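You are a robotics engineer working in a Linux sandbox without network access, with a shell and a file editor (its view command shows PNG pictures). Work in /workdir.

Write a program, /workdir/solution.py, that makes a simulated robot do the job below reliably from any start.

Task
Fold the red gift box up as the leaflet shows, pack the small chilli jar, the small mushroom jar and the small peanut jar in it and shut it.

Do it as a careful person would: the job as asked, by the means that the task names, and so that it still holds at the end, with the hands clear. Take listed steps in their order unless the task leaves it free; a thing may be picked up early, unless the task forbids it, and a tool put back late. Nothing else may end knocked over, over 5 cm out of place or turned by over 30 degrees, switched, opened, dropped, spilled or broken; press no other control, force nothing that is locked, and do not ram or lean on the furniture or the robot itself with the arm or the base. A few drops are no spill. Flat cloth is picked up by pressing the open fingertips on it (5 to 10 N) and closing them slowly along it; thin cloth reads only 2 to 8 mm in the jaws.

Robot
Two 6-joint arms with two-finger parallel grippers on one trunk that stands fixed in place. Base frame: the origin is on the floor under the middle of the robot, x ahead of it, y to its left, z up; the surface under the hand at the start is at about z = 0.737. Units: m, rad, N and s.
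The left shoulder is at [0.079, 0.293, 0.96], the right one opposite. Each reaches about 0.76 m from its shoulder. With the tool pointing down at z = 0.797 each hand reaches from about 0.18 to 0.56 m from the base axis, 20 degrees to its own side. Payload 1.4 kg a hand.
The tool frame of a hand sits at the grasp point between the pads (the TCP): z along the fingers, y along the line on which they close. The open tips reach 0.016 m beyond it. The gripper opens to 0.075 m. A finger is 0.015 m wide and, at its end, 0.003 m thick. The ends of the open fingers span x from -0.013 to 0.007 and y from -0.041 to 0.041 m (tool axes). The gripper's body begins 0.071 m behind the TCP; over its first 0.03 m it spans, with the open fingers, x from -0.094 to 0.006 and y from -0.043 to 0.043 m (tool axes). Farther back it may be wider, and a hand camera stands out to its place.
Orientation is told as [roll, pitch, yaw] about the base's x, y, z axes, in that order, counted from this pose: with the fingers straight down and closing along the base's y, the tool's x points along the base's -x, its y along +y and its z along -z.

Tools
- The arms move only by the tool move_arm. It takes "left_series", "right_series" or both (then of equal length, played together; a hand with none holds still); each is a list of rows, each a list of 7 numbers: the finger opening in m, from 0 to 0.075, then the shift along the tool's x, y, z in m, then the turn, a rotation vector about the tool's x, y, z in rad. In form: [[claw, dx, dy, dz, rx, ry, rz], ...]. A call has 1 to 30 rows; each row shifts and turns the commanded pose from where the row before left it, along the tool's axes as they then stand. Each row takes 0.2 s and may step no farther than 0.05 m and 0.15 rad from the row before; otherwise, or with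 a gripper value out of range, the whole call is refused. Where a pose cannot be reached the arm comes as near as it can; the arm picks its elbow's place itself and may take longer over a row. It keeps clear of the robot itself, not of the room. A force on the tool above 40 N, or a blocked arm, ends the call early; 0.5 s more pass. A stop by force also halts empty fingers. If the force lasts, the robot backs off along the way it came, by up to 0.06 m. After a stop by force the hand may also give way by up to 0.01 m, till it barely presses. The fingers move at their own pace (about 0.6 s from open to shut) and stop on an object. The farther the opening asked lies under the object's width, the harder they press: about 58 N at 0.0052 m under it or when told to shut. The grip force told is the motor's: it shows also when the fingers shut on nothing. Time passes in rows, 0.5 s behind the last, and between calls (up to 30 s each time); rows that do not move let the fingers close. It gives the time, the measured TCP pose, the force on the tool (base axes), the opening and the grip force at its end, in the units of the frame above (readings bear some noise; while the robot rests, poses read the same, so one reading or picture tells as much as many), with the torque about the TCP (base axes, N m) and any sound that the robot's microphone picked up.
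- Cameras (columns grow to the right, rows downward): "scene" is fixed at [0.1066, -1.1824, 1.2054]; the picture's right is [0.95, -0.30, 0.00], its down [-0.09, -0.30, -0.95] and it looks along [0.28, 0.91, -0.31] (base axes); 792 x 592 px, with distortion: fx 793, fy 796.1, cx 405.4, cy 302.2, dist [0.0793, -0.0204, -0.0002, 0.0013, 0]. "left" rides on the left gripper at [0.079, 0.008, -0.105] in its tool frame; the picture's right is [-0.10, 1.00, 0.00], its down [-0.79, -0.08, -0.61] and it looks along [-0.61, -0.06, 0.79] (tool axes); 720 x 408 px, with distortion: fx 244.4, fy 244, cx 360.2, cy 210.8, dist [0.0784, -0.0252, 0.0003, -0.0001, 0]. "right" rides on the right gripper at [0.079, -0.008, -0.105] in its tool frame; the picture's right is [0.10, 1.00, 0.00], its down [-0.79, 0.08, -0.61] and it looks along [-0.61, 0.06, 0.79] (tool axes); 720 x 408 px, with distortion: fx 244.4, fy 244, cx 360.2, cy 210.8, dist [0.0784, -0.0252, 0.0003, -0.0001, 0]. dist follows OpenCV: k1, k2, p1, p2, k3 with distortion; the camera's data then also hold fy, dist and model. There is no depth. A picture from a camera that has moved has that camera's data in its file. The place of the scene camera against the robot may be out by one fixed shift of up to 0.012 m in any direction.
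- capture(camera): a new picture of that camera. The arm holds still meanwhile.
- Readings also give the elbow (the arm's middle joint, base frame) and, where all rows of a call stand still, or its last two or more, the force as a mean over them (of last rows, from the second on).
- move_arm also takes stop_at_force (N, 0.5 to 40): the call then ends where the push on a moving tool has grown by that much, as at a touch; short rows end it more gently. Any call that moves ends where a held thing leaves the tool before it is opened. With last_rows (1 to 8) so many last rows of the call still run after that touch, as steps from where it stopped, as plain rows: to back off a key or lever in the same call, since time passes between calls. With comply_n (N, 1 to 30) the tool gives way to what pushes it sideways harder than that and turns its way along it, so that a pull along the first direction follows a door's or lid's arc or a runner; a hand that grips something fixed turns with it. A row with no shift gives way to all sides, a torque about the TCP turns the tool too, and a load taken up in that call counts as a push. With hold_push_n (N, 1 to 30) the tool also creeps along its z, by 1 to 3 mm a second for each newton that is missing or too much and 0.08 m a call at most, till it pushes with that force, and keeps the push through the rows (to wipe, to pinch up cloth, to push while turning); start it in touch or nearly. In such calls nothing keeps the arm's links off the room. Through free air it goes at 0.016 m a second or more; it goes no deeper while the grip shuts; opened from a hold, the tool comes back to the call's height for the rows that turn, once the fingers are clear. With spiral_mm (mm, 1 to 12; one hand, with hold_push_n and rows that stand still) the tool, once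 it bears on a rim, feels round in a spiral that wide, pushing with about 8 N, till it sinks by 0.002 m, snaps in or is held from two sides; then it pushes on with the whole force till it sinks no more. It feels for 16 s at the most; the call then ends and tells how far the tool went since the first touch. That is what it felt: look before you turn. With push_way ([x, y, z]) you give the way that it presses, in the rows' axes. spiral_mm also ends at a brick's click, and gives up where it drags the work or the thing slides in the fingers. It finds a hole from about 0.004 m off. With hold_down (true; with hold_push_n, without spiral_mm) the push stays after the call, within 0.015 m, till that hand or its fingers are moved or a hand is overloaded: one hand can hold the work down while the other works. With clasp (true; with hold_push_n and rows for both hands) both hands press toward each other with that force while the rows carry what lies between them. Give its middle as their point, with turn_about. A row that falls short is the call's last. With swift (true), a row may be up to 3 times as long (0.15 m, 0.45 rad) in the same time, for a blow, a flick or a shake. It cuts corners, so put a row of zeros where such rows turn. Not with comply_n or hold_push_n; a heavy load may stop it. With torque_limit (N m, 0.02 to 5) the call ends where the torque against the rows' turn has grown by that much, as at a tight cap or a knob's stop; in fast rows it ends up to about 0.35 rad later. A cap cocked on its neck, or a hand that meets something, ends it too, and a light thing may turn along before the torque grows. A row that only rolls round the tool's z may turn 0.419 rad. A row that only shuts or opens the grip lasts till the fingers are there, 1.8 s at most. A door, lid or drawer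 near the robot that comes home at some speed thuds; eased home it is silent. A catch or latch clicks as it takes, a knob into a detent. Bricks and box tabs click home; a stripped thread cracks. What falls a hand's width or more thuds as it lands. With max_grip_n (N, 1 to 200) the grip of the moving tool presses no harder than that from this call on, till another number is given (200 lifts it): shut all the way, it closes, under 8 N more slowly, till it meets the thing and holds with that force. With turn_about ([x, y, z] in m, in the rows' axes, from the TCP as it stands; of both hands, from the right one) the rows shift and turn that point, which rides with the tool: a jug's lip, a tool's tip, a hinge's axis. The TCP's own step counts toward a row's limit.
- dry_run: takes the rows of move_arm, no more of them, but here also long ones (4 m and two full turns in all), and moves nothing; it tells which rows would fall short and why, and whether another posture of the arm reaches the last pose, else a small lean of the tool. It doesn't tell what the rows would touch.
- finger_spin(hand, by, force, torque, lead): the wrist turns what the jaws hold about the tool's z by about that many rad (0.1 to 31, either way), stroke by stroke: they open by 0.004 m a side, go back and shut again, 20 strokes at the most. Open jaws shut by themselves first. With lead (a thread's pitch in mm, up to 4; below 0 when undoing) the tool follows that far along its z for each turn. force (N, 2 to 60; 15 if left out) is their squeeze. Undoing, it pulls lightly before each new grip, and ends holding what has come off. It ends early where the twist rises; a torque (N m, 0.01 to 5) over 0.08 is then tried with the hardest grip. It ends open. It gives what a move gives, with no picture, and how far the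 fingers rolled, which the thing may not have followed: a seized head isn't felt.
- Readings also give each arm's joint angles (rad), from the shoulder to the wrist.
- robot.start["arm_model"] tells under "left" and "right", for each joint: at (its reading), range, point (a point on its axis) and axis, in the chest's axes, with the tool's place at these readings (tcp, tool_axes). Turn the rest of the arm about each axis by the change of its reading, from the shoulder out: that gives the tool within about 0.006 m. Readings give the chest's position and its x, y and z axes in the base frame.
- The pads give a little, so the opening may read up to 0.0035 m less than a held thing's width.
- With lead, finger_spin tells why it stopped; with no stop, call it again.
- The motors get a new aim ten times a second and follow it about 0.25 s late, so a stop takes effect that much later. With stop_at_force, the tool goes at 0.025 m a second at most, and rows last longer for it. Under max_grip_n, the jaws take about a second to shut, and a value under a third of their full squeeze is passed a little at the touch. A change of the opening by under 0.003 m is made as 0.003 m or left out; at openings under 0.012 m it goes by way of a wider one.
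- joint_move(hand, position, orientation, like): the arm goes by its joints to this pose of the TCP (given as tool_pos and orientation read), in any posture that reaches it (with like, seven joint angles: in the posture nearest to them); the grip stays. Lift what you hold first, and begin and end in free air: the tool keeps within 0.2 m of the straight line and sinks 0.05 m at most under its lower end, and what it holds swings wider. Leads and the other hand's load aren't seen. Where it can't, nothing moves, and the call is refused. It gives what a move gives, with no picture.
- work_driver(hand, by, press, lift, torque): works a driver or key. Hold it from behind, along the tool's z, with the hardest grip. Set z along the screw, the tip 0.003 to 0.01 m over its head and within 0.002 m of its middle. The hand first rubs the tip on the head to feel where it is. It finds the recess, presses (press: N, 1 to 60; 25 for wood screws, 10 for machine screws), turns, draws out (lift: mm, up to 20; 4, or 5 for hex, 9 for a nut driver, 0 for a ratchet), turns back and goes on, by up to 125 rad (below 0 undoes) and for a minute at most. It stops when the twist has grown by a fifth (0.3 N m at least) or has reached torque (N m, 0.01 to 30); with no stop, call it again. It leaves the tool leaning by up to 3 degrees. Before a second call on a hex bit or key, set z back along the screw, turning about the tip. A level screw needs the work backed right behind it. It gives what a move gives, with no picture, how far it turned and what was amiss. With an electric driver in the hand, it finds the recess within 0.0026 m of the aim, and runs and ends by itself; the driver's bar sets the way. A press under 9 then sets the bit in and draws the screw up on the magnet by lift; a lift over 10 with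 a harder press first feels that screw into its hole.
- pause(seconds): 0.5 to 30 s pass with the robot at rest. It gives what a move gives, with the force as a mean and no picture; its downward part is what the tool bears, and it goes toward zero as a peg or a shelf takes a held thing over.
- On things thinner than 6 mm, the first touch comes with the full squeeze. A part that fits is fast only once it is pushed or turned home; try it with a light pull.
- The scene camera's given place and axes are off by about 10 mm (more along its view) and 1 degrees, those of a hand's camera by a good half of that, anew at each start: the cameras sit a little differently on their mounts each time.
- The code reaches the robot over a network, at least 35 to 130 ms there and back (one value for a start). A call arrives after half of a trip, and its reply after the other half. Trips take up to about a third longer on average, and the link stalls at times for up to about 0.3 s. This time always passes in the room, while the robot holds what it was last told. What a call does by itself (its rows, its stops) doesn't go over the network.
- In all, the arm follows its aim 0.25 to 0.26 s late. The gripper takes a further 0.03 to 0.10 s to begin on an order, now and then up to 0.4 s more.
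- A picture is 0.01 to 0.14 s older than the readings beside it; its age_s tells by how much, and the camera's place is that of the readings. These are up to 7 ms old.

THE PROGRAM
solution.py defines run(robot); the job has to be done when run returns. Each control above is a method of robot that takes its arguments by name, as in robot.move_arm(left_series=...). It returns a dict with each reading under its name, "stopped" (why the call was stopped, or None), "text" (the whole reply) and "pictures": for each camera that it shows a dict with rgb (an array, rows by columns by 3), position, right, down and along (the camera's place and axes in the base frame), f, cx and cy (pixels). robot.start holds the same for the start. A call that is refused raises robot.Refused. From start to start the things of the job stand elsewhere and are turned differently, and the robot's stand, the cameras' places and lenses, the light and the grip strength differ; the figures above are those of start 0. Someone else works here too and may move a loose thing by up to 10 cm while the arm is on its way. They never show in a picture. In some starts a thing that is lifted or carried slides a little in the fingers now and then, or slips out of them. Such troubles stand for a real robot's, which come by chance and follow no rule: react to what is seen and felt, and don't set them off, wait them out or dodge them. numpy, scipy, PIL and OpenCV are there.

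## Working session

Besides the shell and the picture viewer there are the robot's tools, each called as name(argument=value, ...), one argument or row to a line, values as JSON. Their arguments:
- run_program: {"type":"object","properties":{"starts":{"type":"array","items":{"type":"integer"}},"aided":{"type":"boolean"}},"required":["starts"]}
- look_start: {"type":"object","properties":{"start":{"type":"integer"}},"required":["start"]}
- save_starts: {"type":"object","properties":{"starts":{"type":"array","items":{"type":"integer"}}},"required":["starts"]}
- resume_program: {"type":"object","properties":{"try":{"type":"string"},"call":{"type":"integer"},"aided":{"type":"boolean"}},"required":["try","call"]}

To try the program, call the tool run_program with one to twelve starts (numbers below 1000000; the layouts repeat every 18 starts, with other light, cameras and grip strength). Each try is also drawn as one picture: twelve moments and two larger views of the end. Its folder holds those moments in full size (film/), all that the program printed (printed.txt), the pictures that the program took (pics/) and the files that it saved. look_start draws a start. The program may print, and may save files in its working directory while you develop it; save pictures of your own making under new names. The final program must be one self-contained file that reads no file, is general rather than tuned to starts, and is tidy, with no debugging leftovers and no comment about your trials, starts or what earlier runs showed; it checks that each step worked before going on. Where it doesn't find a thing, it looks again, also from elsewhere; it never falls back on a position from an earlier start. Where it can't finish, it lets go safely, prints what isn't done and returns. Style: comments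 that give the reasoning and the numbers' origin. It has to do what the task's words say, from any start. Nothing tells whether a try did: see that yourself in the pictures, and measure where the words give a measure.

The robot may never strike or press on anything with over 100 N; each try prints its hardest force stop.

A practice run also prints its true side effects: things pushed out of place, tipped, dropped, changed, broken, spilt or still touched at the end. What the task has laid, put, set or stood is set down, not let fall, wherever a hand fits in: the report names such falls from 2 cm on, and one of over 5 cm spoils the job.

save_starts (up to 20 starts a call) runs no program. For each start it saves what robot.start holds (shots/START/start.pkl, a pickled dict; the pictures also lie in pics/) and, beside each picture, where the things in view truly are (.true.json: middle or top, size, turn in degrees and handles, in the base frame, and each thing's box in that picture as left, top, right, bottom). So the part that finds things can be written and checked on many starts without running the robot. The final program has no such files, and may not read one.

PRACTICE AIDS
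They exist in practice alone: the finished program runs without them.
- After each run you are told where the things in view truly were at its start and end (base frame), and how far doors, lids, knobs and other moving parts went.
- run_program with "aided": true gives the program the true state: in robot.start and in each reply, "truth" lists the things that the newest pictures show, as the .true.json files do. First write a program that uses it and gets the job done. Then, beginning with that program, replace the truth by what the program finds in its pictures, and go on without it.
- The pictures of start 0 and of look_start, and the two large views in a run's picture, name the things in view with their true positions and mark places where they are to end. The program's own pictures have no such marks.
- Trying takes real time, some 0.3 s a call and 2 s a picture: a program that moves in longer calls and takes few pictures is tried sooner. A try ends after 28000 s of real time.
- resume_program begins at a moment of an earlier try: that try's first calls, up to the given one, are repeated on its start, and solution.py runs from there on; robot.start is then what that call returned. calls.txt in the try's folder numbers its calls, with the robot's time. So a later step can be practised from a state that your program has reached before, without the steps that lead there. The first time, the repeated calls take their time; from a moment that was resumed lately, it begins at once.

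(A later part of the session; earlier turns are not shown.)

run_program(
  starts=[19,35,28,29,34,27],
  aided=true,
)

```text
start 19: the program ran to its end; ended at 779 s after 603 calls; force stops 0; side effects: none; picture: runs/085_start19/film.png
truly, at the start (base frame, m): red gift box middle [0.379, 0.052, 0.749], turned -111.0 degrees; small chilli jar middle [0.373, 0.349, 0.767], turned 21.0 degrees; red gift box inside top [0.383, 0.051, 0.751], turned -111.0 degrees; small mushroom jar middle [0.726, 0.118, 0.767], turned -60.0 degrees; small peanut jar middle [0.432, -0.334, 0.767], turned 82.0 degrees; red gift box front wall middle [0.292, 0.087, 0.749], turned to 0.0 degrees (shut 90.0, open 0.0); red gift box left front ear middle [0.34, 0.205, 0.749], turned to -0.0 degrees (shut 90.0, open 0.0); red gift box right wall top middle [0.316, -0.108, 0.749], turned to 0.0 degrees (shut 90.0, open 0.0); red gift box right inner wall middle [0.303, -0.14, 0.749], turned to 0.0 degrees (shut 90.0, open 0.0); red gift box right outer wall middle [0.329, -0.074, 0.749], turned to 0.0 degrees (shut 90.0, open 0.0); red gift box left outer wall middle [0.429, 0.179, 0.749], turned to 0.0 degrees (shut 90.0, open 0.0); red gift box left wall top middle [0.442, 0.212, 0.749], turned to 0.0 degrees (shut 90.0, open 0.0); red gift box right front ear middle [0.246, -0.032, 0.749], turned to -0.0 degrees (shut 90.0, open 0.0); red gift box right back ear middle [0.419, -0.1, 0.749], turned to 0.0 degrees (shut 90.0, open 0.0); red gift box left inner wall middle [0.455, 0.245, 0.749], turned to 0.0 degrees (shut 90.0, open 0.0); red gift box back wall middle [0.467, 0.018, 0.749], turned to -0.0 degrees (shut 90.0, open 0.0)
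truly, at the end (base frame, m): red gift box middle [0.351, -0.003, 0.75], turned -98.0 degrees; small chilli jar middle [0.38, 0.399, 0.767], turned 30.0 degrees; red gift box inside top [0.355, -0.004, 0.751], turned -98.0 degrees; small mushroom jar middle [0.608, 0.184, 0.767], turned -57.0 degrees; small peanut jar middle [0.377, -0.408, 0.767], turned 69.0 degrees; red gift box right wall top middle [0.332, -0.147, 0.803], turned to 34.7 degrees (shut 90.0, open 0.0); red gift box right inner wall middle [0.335, -0.118, 0.821], turned to 68.3 degrees (shut 90.0, open 0.0); red gift box right lid wing middle [0.464, -0.136, 0.854], turned to 0.6 degrees (shut 90.0, open 0.0); red gift box left front ear middle [0.324, 0.106, 0.786], turned to 81.8 degrees (shut 90.0, open 0.0); red gift box left inner wall middle [0.38, 0.202, 0.75], turned to 0.1 degrees (shut 90.0, open 0.0); red gift box right outer wall middle [0.334, -0.126, 0.775], turned to 50.6 degrees (shut 90.0, open 0.0); red gift box left wall top middle [0.375, 0.167, 0.75], turned to -0.1 degrees (shut 90.0, open 0.0); red gift box right back ear middle [0.397, -0.113, 0.791], turned to 84.9 degrees (shut 90.0, open 0.0); red gift box right front ear middle [0.296, -0.097, 0.786], turned to 88.0 degrees (shut 90.0, open 0.0); red gift box left outer wall middle [0.37, 0.132, 0.75], turned to 0.0 degrees (shut 90.0, open 0.0); red gift box left back ear middle [0.424, 0.089, 0.791], turned to 87.5 degrees (shut 90.0, open 0.0)
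truly, parts that move: red gift box front wall turns from 90 (shut) to 0 (open) degrees: 0 at the start, 0 to 137 on the way, 81.6 at the end; red gift box left front ear turns from 90 (shut) to 0 (open) degrees: -0 at the start, -3.3 to 172 on the way, 81.8 at the end; red gift box right wall top turns from 90 (shut) to 0 (open) degrees: 0 at the start, -0.1 to 69.9 on the way, 34.7 at the end; red gift box right inner wall turns from 90 (shut) to 0 (open) degrees: 0 at the start, 0 to 119.2 on the way, 68.3 at the end; red gift box right outer wall turns from 90 (shut) to 0 (open) degrees: 0 at the start, -7.4 to 90.4 on the way, 50.6 at the end; red gift box left outer wall turns from 90 (shut) to 0 (open) degrees: 0 at the start, -1.8 to 1.9 on the way, 0 at the end; red gift box left wall top turns from 90 (shut) to 0 (open) degrees: 0 at the start, -0.4 to 1.2 on the way, -0.1 at the end; red gift box right front ear turns from 90 (shut) to 0 (open) degrees: -0 at the start, -2.5 to 172 on the way, 88 at the end
Could not fold the right wall: the tabs of the right wall did not click home. Trying again.
369 fail the tabs of the right wall did not click home right_side:349 fold_side:323 seat_side:305 Le(-0,2,-1)F(-3,1,-13) Re(3,2,8)F(3,2,-21) fw=90 bw=81 lbe=90 rbe=90 row=90 rwt=70 riw=110
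Could not fold the right ears in: the blank does not slide. Trying again.
448 fail the blank does not slide fold_ears:177 slide:133 Le(0,-1,-2)F(-0,1,2) Re(1,2,-1)F(0,-2,2) box(-2,2,0,-0,0)
Could not fold the right wall: the blank does not slide. Trying again.
525 fail the blank does not slide right_side:346 slide:133 Le(-2,-1,-2)F(0,1,2) Re(-0,1,-2)F(0,-1,2) box(-0,1,0,-0,0)
Could not fold the right wall: the blank does not slide. Trying again.
602 fail the blank does not slide right_side:346 slide:133 Le(0,1,-2)F(-0,-0,0) Re(-1,2,-1)F(1,-2,2) box(-1,2,0,-0,0)
stopped before fails 603 1294

start 35: the program ran to its end; ended at 796 s after 619 calls; force stops 1, the hardest at 42 N; side effects: none; picture: runs/085_start35/film.png
truly, at the start (base frame, m): red gift box middle [0.252, -0.152, 0.746], turned -94.0 degrees; small chilli jar middle [0.243, 0.198, 0.764], turned 48.0 degrees; red gift box inside top [0.256, -0.153, 0.748], turned -94.0 degrees; small mushroom jar middle [0.437, 0.044, 0.764], turned 142.0 degrees; small peanut jar middle [0.316, -0.466, 0.764], turned -3.0 degrees; red gift box left wall top middle [0.264, 0.019, 0.746], turned to 0.0 degrees (shut 90.0, open 0.0); red gift box left inner wall middle [0.267, 0.054, 0.746], turned to 0.0 degrees (shut 90.0, open 0.0); red gift box right back ear middle [0.335, -0.286, 0.746], turned to 0.0 degrees (shut 90.0, open 0.0); red gift box left outer wall middle [0.262, -0.017, 0.746], turned to 0.0 degrees (shut 90.0, open 0.0); red gift box right outer wall middle [0.242, -0.288, 0.746], turned to 0.0 degrees (shut 90.0, open 0.0); red gift box right wall top middle [0.239, -0.324, 0.746], turned to 0.0 degrees (shut 90.0, open 0.0); red gift box left back ear middle [0.354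, -0.032, 0.746], turned to 0.0 degrees (shut 90.0, open 0.0); red gift box right inner wall middle [0.237, -0.359, 0.746], turned to 0.0 degrees (shut 90.0, open 0.0); red gift box right lid wing middle [0.43, -0.282, 0.746], turned to 0.0 degrees (shut 90.0, open 0.0); red gift box left front ear middle [0.169, -0.018, 0.746], turned to -0.0 degrees (shut 90.0, open 0.0); red gift box back wall middle [0.346, -0.159, 0.746], turned to -0.0 degrees (shut 90.0, open 0.0)
truly, at the end (base frame, m): red gift box middle [0.34, -0.005, 0.746], turned -101.0 degrees; small chilli jar middle [0.382, 0.398, 0.764], turned 153.0 degrees; red gift box inside top [0.344, -0.006, 0.748], turned -101.0 degrees; small mushroom jar middle [0.601, 0.178, 0.764], turned 163.0 degrees; small peanut jar middle [0.316, -0.466, 0.764], turned -3.0 degrees; red gift box right inner wall middle [0.317, -0.123, 0.826], turned to 55.0 degrees (shut 90.0, open 0.0); red gift box right wall top middle [0.312, -0.146, 0.801], turned to 30.0 degrees (shut 90.0, open 0.0); red gift box right lid wing middle [0.453, -0.146, 0.845], turned to -0.4 degrees (shut 90.0, open 0.0); red gift box left front ear middle [0.317, 0.104, 0.783], turned to 84.8 degrees (shut 90.0, open 0.0); red gift box right outer wall middle [0.316, -0.126, 0.772], turned to 52.2 degrees (shut 90.0, open 0.0); red gift box left inner wall middle [0.38, 0.198, 0.746], turned to 0.1 degrees (shut 90.0, open 0.0); red gift box right back ear middle [0.382, -0.117, 0.788], turned to 86.5 degrees (shut 90.0, open 0.0); red gift box left wall top middle [0.373, 0.164, 0.746], turned to -0.1 degrees (shut 90.0, open 0.0); red gift box right front ear middle [0.278, -0.095, 0.783], turned to 88.1 degrees (shut 90.0, open 0.0);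 red gift box left outer wall middle [0.366, 0.129, 0.746], turned to 0.0 degrees (shut 90.0, open 0.0); red gift box left back ear middle [0.421, 0.083, 0.788], turned to 86.0 degrees (shut 90.0, open 0.0)
truly, parts that move: red gift box left wall top turns from 90 (shut) to 0 (open) degrees: 0 at the start, -0.3 to 2.5 on the way, -0.1 at the end; red gift box left inner wall turns from 90 (shut) to 0 (open) degrees: 0 at the start, 0 to 3.8 on the way, 0.1 at the end; red gift box right back ear turns from 90 (shut) to 0 (open) degrees: 0 at the start, 0 to 170.9 on the way, 86.5 at the end; red gift box left outer wall turns from 90 (shut) to 0 (open) degrees: 0 at the start, -6 to 7.8 on the way, 0 at the end; red gift box right outer wall turns from 90 (shut) to 0 (open) degrees: 0 at the start, -8.4 to 97 on the way, 52.2 at the end; red gift box right wall top turns from 90 (shut) to 0 (open) degrees: 0 at the start, -0.2 to 66.9 on the way, 30 at the end; red gift box left back ear turns from 90 (shut) to 0 (open) degrees: 0 at the start, 0 to 172 on the way, 86 at the end; red gift box right inner wall turns from 90 (shut) to 0 (open) degrees: 0 at the start, 0 to 118.9 on the way, 55 at the end
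Could not fold the right wall: a move ended early: stopped in row 5 (right hand): the force on the tool passed its limit at 42 N (the readings are from after the stop); the commanded pose is now the measured one. Trying again.
353 fail a move ended early: stopped in row 5 (right hand): the force on the tool passed its limit at 42 N (the readings are from after the stop); the commande right_side:349 fold_side:323 seat_side:302 press_home:311 Le(5,0,4)F(-1,-0,-18) Re(1,4,13)F(6,3,-37) fw=88 bw=83 lbe=90 rbe=90 row=90 rwt=67 riw=113 box(4,2,0,2,1)
Could not fold the right wall: the blank does not slide. Trying again.
464 fail the blank does not slide right_side:346 slide:133 Le(1,-0,-3)F(-0,1,2) Re(-2,0,-2)F(1,-1,1) rlw=-0 box(1,1,0,-0,0)
Could not fold the right wall: the blank does not slide. Trying again.
541 fail the blank does not slide right_side:346 slide:133 Le(1,-1,-1)F(-0,1,1) Re(1,-0,-2)F(-0,-0,1) box(0,1,0,-0,0)
Could not fold the right wall: the blank does not slide. Trying again.
618 fail the blank does not slide right_side:346 slide:133 Le(-0,0,-1)F(0,0,1) Re(0,-1,-3)F(-0,0,0) box(1,1,0,-0,0)
stopped before fails 619 1338

start 28: the program ran to its end; ended at 129 s after 94 calls; force stops 0; side effects: none; picture: runs/085_start28/film.png
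truly, at the start (base frame, m): red gift box middle [0.465, 0.117, 0.746], turned -120.0 degrees; small chilli jar middle [0.67, 0.375, 0.764], turned -90.0 degrees; red gift box inside top [0.469, 0.115, 0.747], turned -120.0 degrees; small mushroom jar middle [0.54, 0.442, 0.764], turned -132.0 degrees; small peanut jar middle [0.468, -0.259, 0.764], turned -10.0 degrees; red gift box right inner wall middle [0.36, -0.061, 0.746], turned to 0.0 degrees (shut 90.0, open 0.0); red gift box right wall top middle [0.378, -0.031, 0.746], turned to 0.0 degrees (shut 90.0, open 0.0); red gift box right front ear middle [0.321, 0.055, 0.746], turned to -0.0 degrees (shut 90.0, open 0.0); red gift box right outer wall middle [0.397, 0.0, 0.746], turned to 0.0 degrees (shut 90.0, open 0.0); red gift box right back ear middle [0.481, -0.039, 0.746], turned to 0.0 degrees (shut 90.0, open 0.0); red gift box front wall middle [0.385, 0.165, 0.746], turned to 0.0 degrees (shut 90.0, open 0.0); red gift box right lid wing middle [0.568, -0.078, 0.746], turned to 0.0 degrees (shut 90.0, open 0.0); red gift box back wall middle [0.547, 0.07, 0.746], turned to -0.0 degrees (shut 90.0, open 0.0); red gift box left front ear middle [0.45, 0.274, 0.746], turned to -0.0 degrees (shut 90.0, open 0.0); red gift box lid middle [0.626, 0.023, 0.746], turned to -0.0 degrees (shut 90.0, open 0.0)
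truly, at the end (base frame, m): red gift box middle [0.465, 0.117, 0.746], turned -120.0 degrees; small chilli jar middle [0.67, 0.375, 0.764], turned -90.0 degrees; red gift box inside top [0.469, 0.115, 0.747], turned -120.0 degrees; small peanut jar middle [0.552, -0.343, 0.764], turned -21.0 degrees; red gift box left outer wall middle [0.534, 0.235, 0.746], turned to 0.0 degrees (shut 90.0, open 0.0); red gift box right outer wall middle [0.397, 0.0, 0.746], turned to 0.0 degrees (shut 90.0, open 0.0); red gift box left wall top middle [0.552, 0.266, 0.746], turned to 0.0 degrees (shut 90.0, open 0.0); red gift box right wall top middle [0.378, -0.031, 0.746], turned to 0.0 degrees (shut 90.0, open 0.0); red gift box right back ear middle [0.481, -0.039, 0.746], turned to 0.0 degrees (shut 90.0, open 0.0); red gift box right inner wall middle [0.36, -0.061, 0.746], turned to 0.0 degrees (shut 90.0, open 0.0); red gift box left inner wall middle [0.57, 0.296, 0.746], turned to 0.0 degrees (shut 90.0, open 0.0); red gift box left back ear middle [0.61, 0.18, 0.746], turned to 0.0 degrees (shut 90.0, open 0.0); red gift box left front ear middle [0.45, 0.274, 0.746], turned to -0.0 degrees (shut 90.0, open 0.0); red gift box right front ear middle [0.321, 0.055, 0.746], turned to -0.0 degrees (shut 90.0, open 0.0); red gift box back wall middle [0.547, 0.07, 0.746], turned to -0.0 degrees (shut 90.0, open 0.0); red gift box front wall middle [0.385, 0.165, 0.746], turned to 0.0 degrees (shut 90.0, open 0.0)
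truly, parts that move: red gift box right inner wall turns from 90 (shut) to 0 (open) degrees: 0 at the start, 0 to 0 on the way, 0 at the end; red gift box right wall top turns from 90 (shut) to 0 (open) degrees: 0 at the start, 0 to 0 on the way, 0 at the end; red gift box right front ear turns from 90 (shut) to 0 (open) degrees: -0 at the start, -0 to -0 on the way, -0 at the end; red gift box right outer wall turns from 90 (shut) to 0 (open) degrees: 0 at the start, 0 to 0 on the way, 0 at the end; red gift box right back ear turns from 90 (shut) to 0 (open) degrees: 0 at the start, 0 to 0 on the way, 0 at the end; red gift box front wall turns from 90 (shut) to 0 (open) degrees: 0 at the start, 0 to 0 on the way, 0 at the end; red gift box right lid wing turns from 90 (shut) to 0 (open) degrees: 0 at the start, 0 to 0 on the way, 0 at the end; red gift box back wall turns from 90 (shut) to 0 (open) degrees: -0 at the start, -0 to -0 on the way, -0 at the end
Could not lay the blank straight: the box does not look as it should. Trying again.
33 fail the box does not look as it should square_up:158 slide:121 track:61 track:71 Le(0,2,2)F(0,-0,-0) Re(-0,-1,-0)F(0,0,1)
Could not lay the blank straight: the box does not look as it should. Trying again.
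53 fail the box does not look as it should square_up:158 slide:121 track:61 track:71 Le(0,-1,2)F(0,0,0) Re(-1,-0,2)F(0,0,-1)
Could not lay the blank straight: the box does not look as it should. Trying again.
73 fail the box does not look as it should square_up:158 slide:121 track:61 track:71 Le(1,2,2)F(-0,-0,-1) Re(-0,-2,1)F(0,1,0)
Could not lay the blank straight: the box does not look as it should. Trying again.
93 fail the box does not look as it should square_up:158 slide:121 track:61 track:71 Le(-1,-0,-2)F(0,0,2) Re(-1,1,1)F(0,-0,-1)
stopped before fails 94 195

start 29: the program ran to its end; ended at 693 s after 492 calls; force stops 0; side effects: none; picture: runs/085_start29/film.png
truly, at the start (base frame, m): red gift box middle [0.441, -0.157, 0.735], turned -113.0 degrees; small chilli jar middle [0.446, 0.192, 0.753], turned 92.0 degrees; red gift box inside top [0.444, -0.159, 0.736], turned -113.0 degrees; small mushroom jar middle [0.659, 0.085, 0.753], turned 166.0 degrees; small peanut jar middle [0.325, -0.524, 0.753], turned -92.0 degrees; red gift box right front ear middle [0.306, -0.239, 0.735], turned to -0.0 degrees (shut 90.0, open 0.0); red gift box right outer wall middle [0.388, -0.283, 0.735], turned to 0.0 degrees (shut 90.0, open 0.0); red gift box right wall top middle [0.374, -0.316, 0.735], turned to 0.0 degrees (shut 90.0, open 0.0); red gift box front wall middle [0.354, -0.121, 0.735], turned to 0.0 degrees (shut 90.0, open 0.0); red gift box right inner wall middle [0.361, -0.348, 0.735], turned to 0.0 degrees (shut 90.0, open 0.0); red gift box left front ear middle [0.404, -0.004, 0.735], turned to -0.0 degrees (shut 90.0, open 0.0); red gift box right back ear middle [0.477, -0.311, 0.735], turned to 0.0 degrees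 (shut 90.0, open 0.0); red gift box back wall middle [0.528, -0.194, 0.735], turned to -0.0 degrees (shut 90.0, open 0.0); red gift box left outer wall middle [0.493, -0.032, 0.735], turned to 0.0 degrees (shut 90.0, open 0.0); red gift box left wall top middle [0.507, 0.001, 0.735], turned to 0.0 degrees (shut 90.0, open 0.0); red gift box left inner wall middle [0.521, 0.034, 0.735], turned to 0.0 degrees (shut 90.0, open 0.0)
truly, at the end (base frame, m): red gift box middle [0.402, -0.001, 0.735], turned -88.0 degrees; small chilli jar middle [0.619, 0.189, 0.753], turned 96.0 degrees; red gift box inside top [0.406, -0.001, 0.736], turned -88.0 degrees; small mushroom jar middle [0.619, 0.274, 0.753], turned -176.0 degrees; small peanut jar middle [0.325, -0.524, 0.753], turned -92.0 degrees; red gift box right inner wall middle [0.406, -0.113, 0.816], turned to 57.3 degrees (shut 90.0, open 0.0); red gift box right wall top middle [0.408, -0.139, 0.794], turned to 28.3 degrees (shut 90.0, open 0.0); red gift box right front ear middle [0.354, -0.104, 0.776], turned to 88.4 degrees (shut 90.0, open 0.0); red gift box left front ear middle [0.345, 0.1, 0.775], turned to 82.4 degrees (shut 90.0, open 0.0); red gift box left inner wall middle [0.394, 0.206, 0.735], turned to 0.0 degrees (shut 90.0, open 0.0); red gift box left wall top middle [0.395, 0.17, 0.735], turned to -0.0 degrees (shut 90.0, open 0.0); red gift box right outer wall middle [0.407, -0.122, 0.763], turned to 58.3 degrees (shut 90.0, open 0.0); red gift box left outer wall middle [0.396, 0.135, 0.735], turned to 0.0 degrees (shut 90.0, open 0.0); red gift box left back ear middle [0.47, 0.102, 0.775], turned to 88.0 degrees (shut 90.0, open 0.0); red gift box right back ear middle [0.478, -0.096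, 0.775], turned to 94.2 degrees (shut 90.0, open 0.0); red gift box left lid wing middle [0.556, 0.121, 0.814], turned to 0.0 degrees (shut 90.0, open 0.0)
truly, parts that move: red gift box right front ear turns from 90 (shut) to 0 (open) degrees: -0 at the start, -2.6 to 172 on the way, 88.4 at the end; red gift box right outer wall turns from 90 (shut) to 0 (open) degrees: 0 at the start, -7.9 to 110.5 on the way, 58.3 at the end; red gift box right wall top turns from 90 (shut) to 0 (open) degrees: 0 at the start, -0.1 to 64.3 on the way, 28.3 at the end; red gift box front wall turns from 90 (shut) to 0 (open) degrees: 0 at the start, 0 to 136.7 on the way, 71.5 at the end; red gift box right inner wall turns from 90 (shut) to 0 (open) degrees: 0 at the start, 0 to 121.2 on the way, 57.3 at the end; red gift box left front ear turns from 90 (shut) to 0 (open) degrees: -0 at the start, -3.6 to 172 on the way, 82.4 at the end; red gift box right back ear turns from 90 (shut) to 0 (open) degrees: 0 at the start, 0 to 172 on the way, 94.2 at the end; red gift box back wall turns from 90 (shut) to 0 (open) degrees: -0 at the start, -0 to 81.6 on the way, 20.8 at the end
Could not fold the right wall: the tabs of the right wall did not click home. Trying again.
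359 fail the tabs of the right wall did not click home right_side:349 fold_side:323 seat_side:305 Le(-2,1,-1)F(-4,3,-11) Re(-0,1,7)F(5,2,-23) fw=88 bw=81 row=90 rwt=64 riw=116
Could not fold the right wall: the right hand does not reach [472. -97. 843.]. Trying again.
477 fail the right hand does not reach [472. -97. 843.] right_side:347 draw_back:218 hop:80 fly:304 Le(-1,0,-3)F(0,1,1) Re(-0,2,-2)F(0,-1,1)
Could not fold the right wall: the right hand does not reach [472. -98. 843.]. Trying again.
484 fail the right hand does not reach [472. -98. 843.] right_side:347 draw_back:218 hop:80 fly:304 Le(-1,-0,-1)F(0,0,1) Re(-0,2,-1)F(-0,-1,1)
Could not fold the right wall: the right hand does not reach [472. -97. 843.]. Trying again.
491 fail the right hand does not reach [472. -97. 843.] right_side:347 draw_back:218 hop:80 fly:304 Le(-0,-0,-1)F(0,0,0) Re(-1,2,-1)F(0,-1,1)
stopped before fails 492 1223

start 34: the program ran to its end; ended at 827 s after 658 calls; force stops 0; side effects: none; picture: runs/085_start34/film.png
truly, at the start (base frame, m): red gift box middle [0.346, -0.148, 0.75], turned -106.0 degrees; small chilli jar middle [0.412, 0.138, 0.768], turned 13.0 degrees; red gift box inside top [0.349, -0.15, 0.751], turned -106.0 degrees; small mushroom jar middle [0.499, 0.147, 0.768], turned 128.0 degrees; small peanut jar middle [0.488, -0.423, 0.768], turned 46.0 degrees; red gift box right outer wall middle [0.308, -0.279, 0.75], turned to 0.0 degrees (shut 90.0, open 0.0); red gift box right wall top middle [0.298, -0.314, 0.75], turned to 0.0 degrees (shut 90.0, open 0.0); red gift box right back ear middle [0.399, -0.297, 0.75], turned to 0.0 degrees (shut 90.0, open 0.0); red gift box right front ear middle [0.221, -0.245, 0.75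], turned to -0.0 degrees (shut 90.0, open 0.0); red gift box back wall middle [0.436, -0.175, 0.75], turned to -0.0 degrees (shut 90.0, open 0.0); red gift box front wall middle [0.255, -0.122, 0.75], turned to 0.0 degrees (shut 90.0, open 0.0); red gift box right inner wall middle [0.288, -0.348, 0.75], turned to 0.0 degrees (shut 90.0, open 0.0); red gift box right lid wing middle [0.493, -0.312, 0.75], turned to 0.0 degrees (shut 90.0, open 0.0); red gift box lid middle [0.525, -0.2, 0.75], turned to -0.0 degrees (shut 90.0, open 0.0); red gift box left outer wall middle [0.383, -0.018, 0.75], turned to 0.0 degrees (shut 90.0, open 0.0); red gift box left back ear middle [0.47, -0.052, 0.75], turned to 0.0 degrees (shut 90.0, open 0.0)
truly, at the end (base frame, m): red gift box middle [0.36, 0.0, 0.75], turned -99.0 degrees; small chilli jar middle [0.619, 0.187, 0.768], turned 26.0 degrees; red gift box inside top [0.364, 0.0, 0.751], turned -99.0 degrees; small mushroom jar middle [0.618, 0.273, 0.768], turned 144.0 degrees; small peanut jar middle [0.488, -0.423, 0.768], turned 46.0 degrees; red gift box right inner wall middle [0.342, -0.118, 0.828], turned to 56.4 degrees (shut 90.0, open 0.0); red gift box right wall top middle [0.339, -0.142, 0.805], turned to 31.7 degrees (shut 90.0, open 0.0); red gift box left inner wall middle [0.391, 0.205, 0.75], turned to 0.1 degrees (shut 90.0, open 0.0); red gift box left front ear middle [0.333, 0.107, 0.787], turned to 86.8 degrees (shut 90.0, open 0.0); red gift box right lid wing middle [0.484, -0.136, 0.845], turned to -1.5 degrees (shut 90.0, open 0.0); red gift box right outer wall middle [0.342, -0.122, 0.776], turned to 51.9 degrees (shut 90.0, open 0.0); red gift box left wall top middle [0.386, 0.17, 0.75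], turned to -0.1 degrees (shut 90.0, open 0.0); red gift box right back ear middle [0.409, -0.109, 0.791], turned to 87.6 degrees (shut 90.0, open 0.0); red gift box right front ear middle [0.303, -0.093, 0.787], turned to 87.8 degrees (shut 90.0, open 0.0); red gift box left outer wall middle [0.381, 0.135, 0.75], turned to 0.0 degrees (shut 90.0, open 0.0); red gift box left back ear middle [0.439, 0.091, 0.791], turned to 87.2 degrees (shut 90.0, open 0.0)
truly, parts that move: red gift box right outer wall turns from 90 (shut) to 0 (open) degrees: 0 at the start, -9 to 96.5 on the way, 51.9 at the end; red gift box right wall top turns from 90 (shut) to 0 (open) degrees: 0 at the start, -0.1 to 71.1 on the way, 31.7 at the end; red gift box right back ear turns from 90 (shut) to 0 (open) degrees: 0 at the start, 0 to 172 on the way, 87.6 at the end; red gift box right front ear turns from 90 (shut) to 0 (open) degrees: -0 at the start, -2.9 to 171.9 on the way, 87.8 at the end; red gift box back wall turns from 90 (shut) to 0 (open) degrees: -0 at the start, -0.2 to 82.6 on the way, 48.3 at the end; red gift box front wall turns from 90 (shut) to 0 (open) degrees: 0 at the start, 0 to 137 on the way, 75.1 at the end; red gift box right inner wall turns from 90 (shut) to 0 (open) degrees: 0 at the start, 0 to 118.1 on the way, 56.4 at the end; red gift box right lid wing turns from 90 (shut) to 0 (open) degrees: 0 at the start, -4.2 to 14.9 on the way, -1.5 at the end
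Could not fold the right wall: the tabs of the right wall did not click home. Trying again.
378 fail the tabs of the right wall did not click home right_side:349 fold_side:323 seat_side:305 Le(-0,2,-0)F(-3,1,-13) Re(1,6,7)F(3,0,-20) fw=88 bw=83 lfe=91 lbe=91 rfe=90 rbe=90 row=90 rwt=71 riw=109
Could not fold the right ears in: the blank does not slide. Trying again.
503 fail the blank does not slide fold_ears:177 slide:133 Le(0,0,-2)F(-0,1,1) Re(1,2,0)F(0,-1,1) box(0,0,0,-0,0)
Could not fold the right wall: the blank does not slide. Trying again.
580 fail the blank does not slide right_side:346 slide:133 Le(-0,1,-1)F(0,0,0) Re(-1,1,-1)F(0,-1,1) box(-1,0,0,-1,0)
Could not fold the right wall: the blank does not slide. Trying again.
657 fail the blank does not slide right_side:346 slide:133 Le(2,-0,-2)F(-0,1,1) Re(0,1,-2)F(0,-1,1) box(-0,-0,0,-0,0)
stopped before fails 658 1398

start 27: the program ran to its end; ended at 703 s after 537 calls; force stops 1, the hardest at 40 N; side effects: none; picture: runs/085_start27/film.png
truly, at the start (base frame, m): red gift box middle [0.366, -0.178, 0.741], turned -110.0 degrees; small chilli jar middle [0.498, 0.197, 0.759], turned -8.0 degrees; red gift box inside top [0.37, -0.179, 0.743], turned -110.0 degrees; small mushroom jar middle [0.588, 0.056, 0.759], turned 87.0 degrees; small peanut jar middle [0.452, -0.625, 0.759], turned -142.0 degrees; red gift box right outer wall middle [0.321, -0.306, 0.741], turned to 0.0 degrees (shut 90.0, open 0.0); red gift box right front ear middle [0.236, -0.267, 0.741], turned to -0.0 degrees (shut 90.0, open 0.0); red gift box right wall top middle [0.309, -0.34, 0.741], turned to 0.0 degrees (shut 90.0, open 0.0); red gift box front wall middle [0.278, -0.146, 0.741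], turned to 0.0 degrees (shut 90.0, open 0.0); red gift box right inner wall middle [0.297, -0.373, 0.741], turned to 0.0 degrees (shut 90.0, open 0.0); red gift box right back ear middle [0.411, -0.329, 0.741], turned to 0.0 degrees (shut 90.0, open 0.0); red gift box back wall middle [0.455, -0.209, 0.741], turned to -0.0 degrees (shut 90.0, open 0.0); red gift box right lid wing middle [0.504, -0.35, 0.741], turned to 0.0 degrees (shut 90.0, open 0.0); red gift box left front ear middle [0.322, -0.027, 0.741], turned to -0.0 degrees (shut 90.0, open 0.0); red gift box left outer wall middle [0.412, -0.049, 0.741], turned to 0.0 degrees (shut 90.0, open 0.0); red gift box lid middle [0.542, -0.24, 0.741], turned to -0.0 degrees (shut 90.0, open 0.0)
truly, at the end (base frame, m): red gift box middle [0.361, 0.002, 0.741], turned -96.0 degrees; small chilli jar middle [0.614, 0.188, 0.759], turned -5.0 degrees; red gift box inside top [0.365, 0.001, 0.743], turned -96.0 degrees; small peanut jar middle [0.452, -0.625, 0.759], turned -142.0 degrees; red gift box right wall top middle [0.346, -0.142, 0.795], turned to 34.8 degrees (shut 90.0, open 0.0); red gift box right inner wall middle [0.349, -0.113, 0.811], turned to 71.1 degrees (shut 90.0, open 0.0); red gift box right lid wing middle [0.475, -0.128, 0.848], turned to 1.2 degrees (shut 90.0, open 0.0); red gift box left inner wall middle [0.384, 0.208, 0.741], turned to 0.1 degrees (shut 90.0, open 0.0); red gift box left front ear middle [0.331, 0.107, 0.778], turned to 86.6 degrees (shut 90.0, open 0.0); red gift box right outer wall middle [0.348, -0.122, 0.766], turned to 50.8 degrees (shut 90.0, open 0.0); red gift box left wall top middle [0.38, 0.172, 0.741], turned to -0.1 degrees (shut 90.0, open 0.0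); red gift box right front ear middle [0.309, -0.094, 0.778], turned to 87.5 degrees (shut 90.0, open 0.0); red gift box right back ear middle [0.408, -0.107, 0.783], turned to 84.6 degrees (shut 90.0, open 0.0); red gift box left outer wall middle [0.376, 0.137, 0.741], turned to 0.0 degrees (shut 90.0, open 0.0); red gift box left lid wing middle [0.501, 0.103, 0.848], turned to 0.0 degrees (shut 90.0, open 0.0); red gift box left back ear middle [0.43, 0.096, 0.783], turned to 87.3 degrees (shut 90.0, open 0.0)
truly, parts that move: red gift box right outer wall turns from 90 (shut) to 0 (open) degrees: 0 at the start, -9.9 to 90.4 on the way, 50.8 at the end; red gift box right front ear turns from 90 (shut) to 0 (open) degrees: -0 at the start, -2.6 to 171.9 on the way, 87.5 at the end; red gift box right wall top turns from 90 (shut) to 0 (open) degrees: 0 at the start, -0.1 to 71.6 on the way, 34.8 at the end; red gift box front wall turns from 90 (shut) to 0 (open) degrees: 0 at the start, 0 to 137.1 on the way, 81.6 at the end; red gift box right inner wall turns from 90 (shut) to 0 (open) degrees: 0 at the start, 0 to 122.3 on the way, 71.1 at the end; red gift box right back ear turns from 90 (shut) to 0 (open) degrees: 0 at the start, 0 to 171.9 on the way, 84.6 at the end; red gift box back wall turns from 90 (shut) to 0 (open) degrees: -0 at the start, -0.1 to 82.6 on the way, 81 at the end; red gift box right lid wing turns from 90 (shut) to 0 (open) degrees: 0 at the start, -4.1 to 14.5 on the way, 1.2 at the end
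Could not raise the back wall: a move ended early: stopped in row 2 (left hand): the force on the tool passed its limit at 40 N (the readings are from after the stop); the commanded pose is now the measured one. Trying again.
105 fail a move ended early: stopped in row 2 (left hand): the force on the tool passed its limit at 40 N (the readings are from after the stop); the commanded raise_back:93 lift_by_ear:73 pry:47 move:247 Le(5,-12,14)F(1,-2,-35) Re(-3,-10,0)F(0,7,-3)
Could not fold the right wall: the tabs of the right wall did not click home. Trying again.
381 fail the tabs of the right wall did not click home right_side:349 fold_side:323 seat_side:305 Le(-0,1,-0)F(-3,2,-14) Re(-0,3,6)F(4,1,-20) fw=87 bw=83 lfe=90 lbe=90 rfe=90 rbe=90 row=90 rwt=70 riw=110
Could not fold the right ears in: the blank does not slide. Trying again.
460 fail the blank does not slide fold_ears:177 slide:133 Le(2,-2,-2)F(-0,2,2) Re(-1,-1,-4)F(0,-1,2) box(1,1,0,-0,0)
Could not fold the right wall: the blank does not slide. Trying again.
536 fail the blank does not slide right_side:346 slide:133 Le(-1,1,-2)F(0,0,1) Re(0,-0,-3)F(0,-1,2) box(0,-0,0,-0,0)
stopped before fails 537 1218
```

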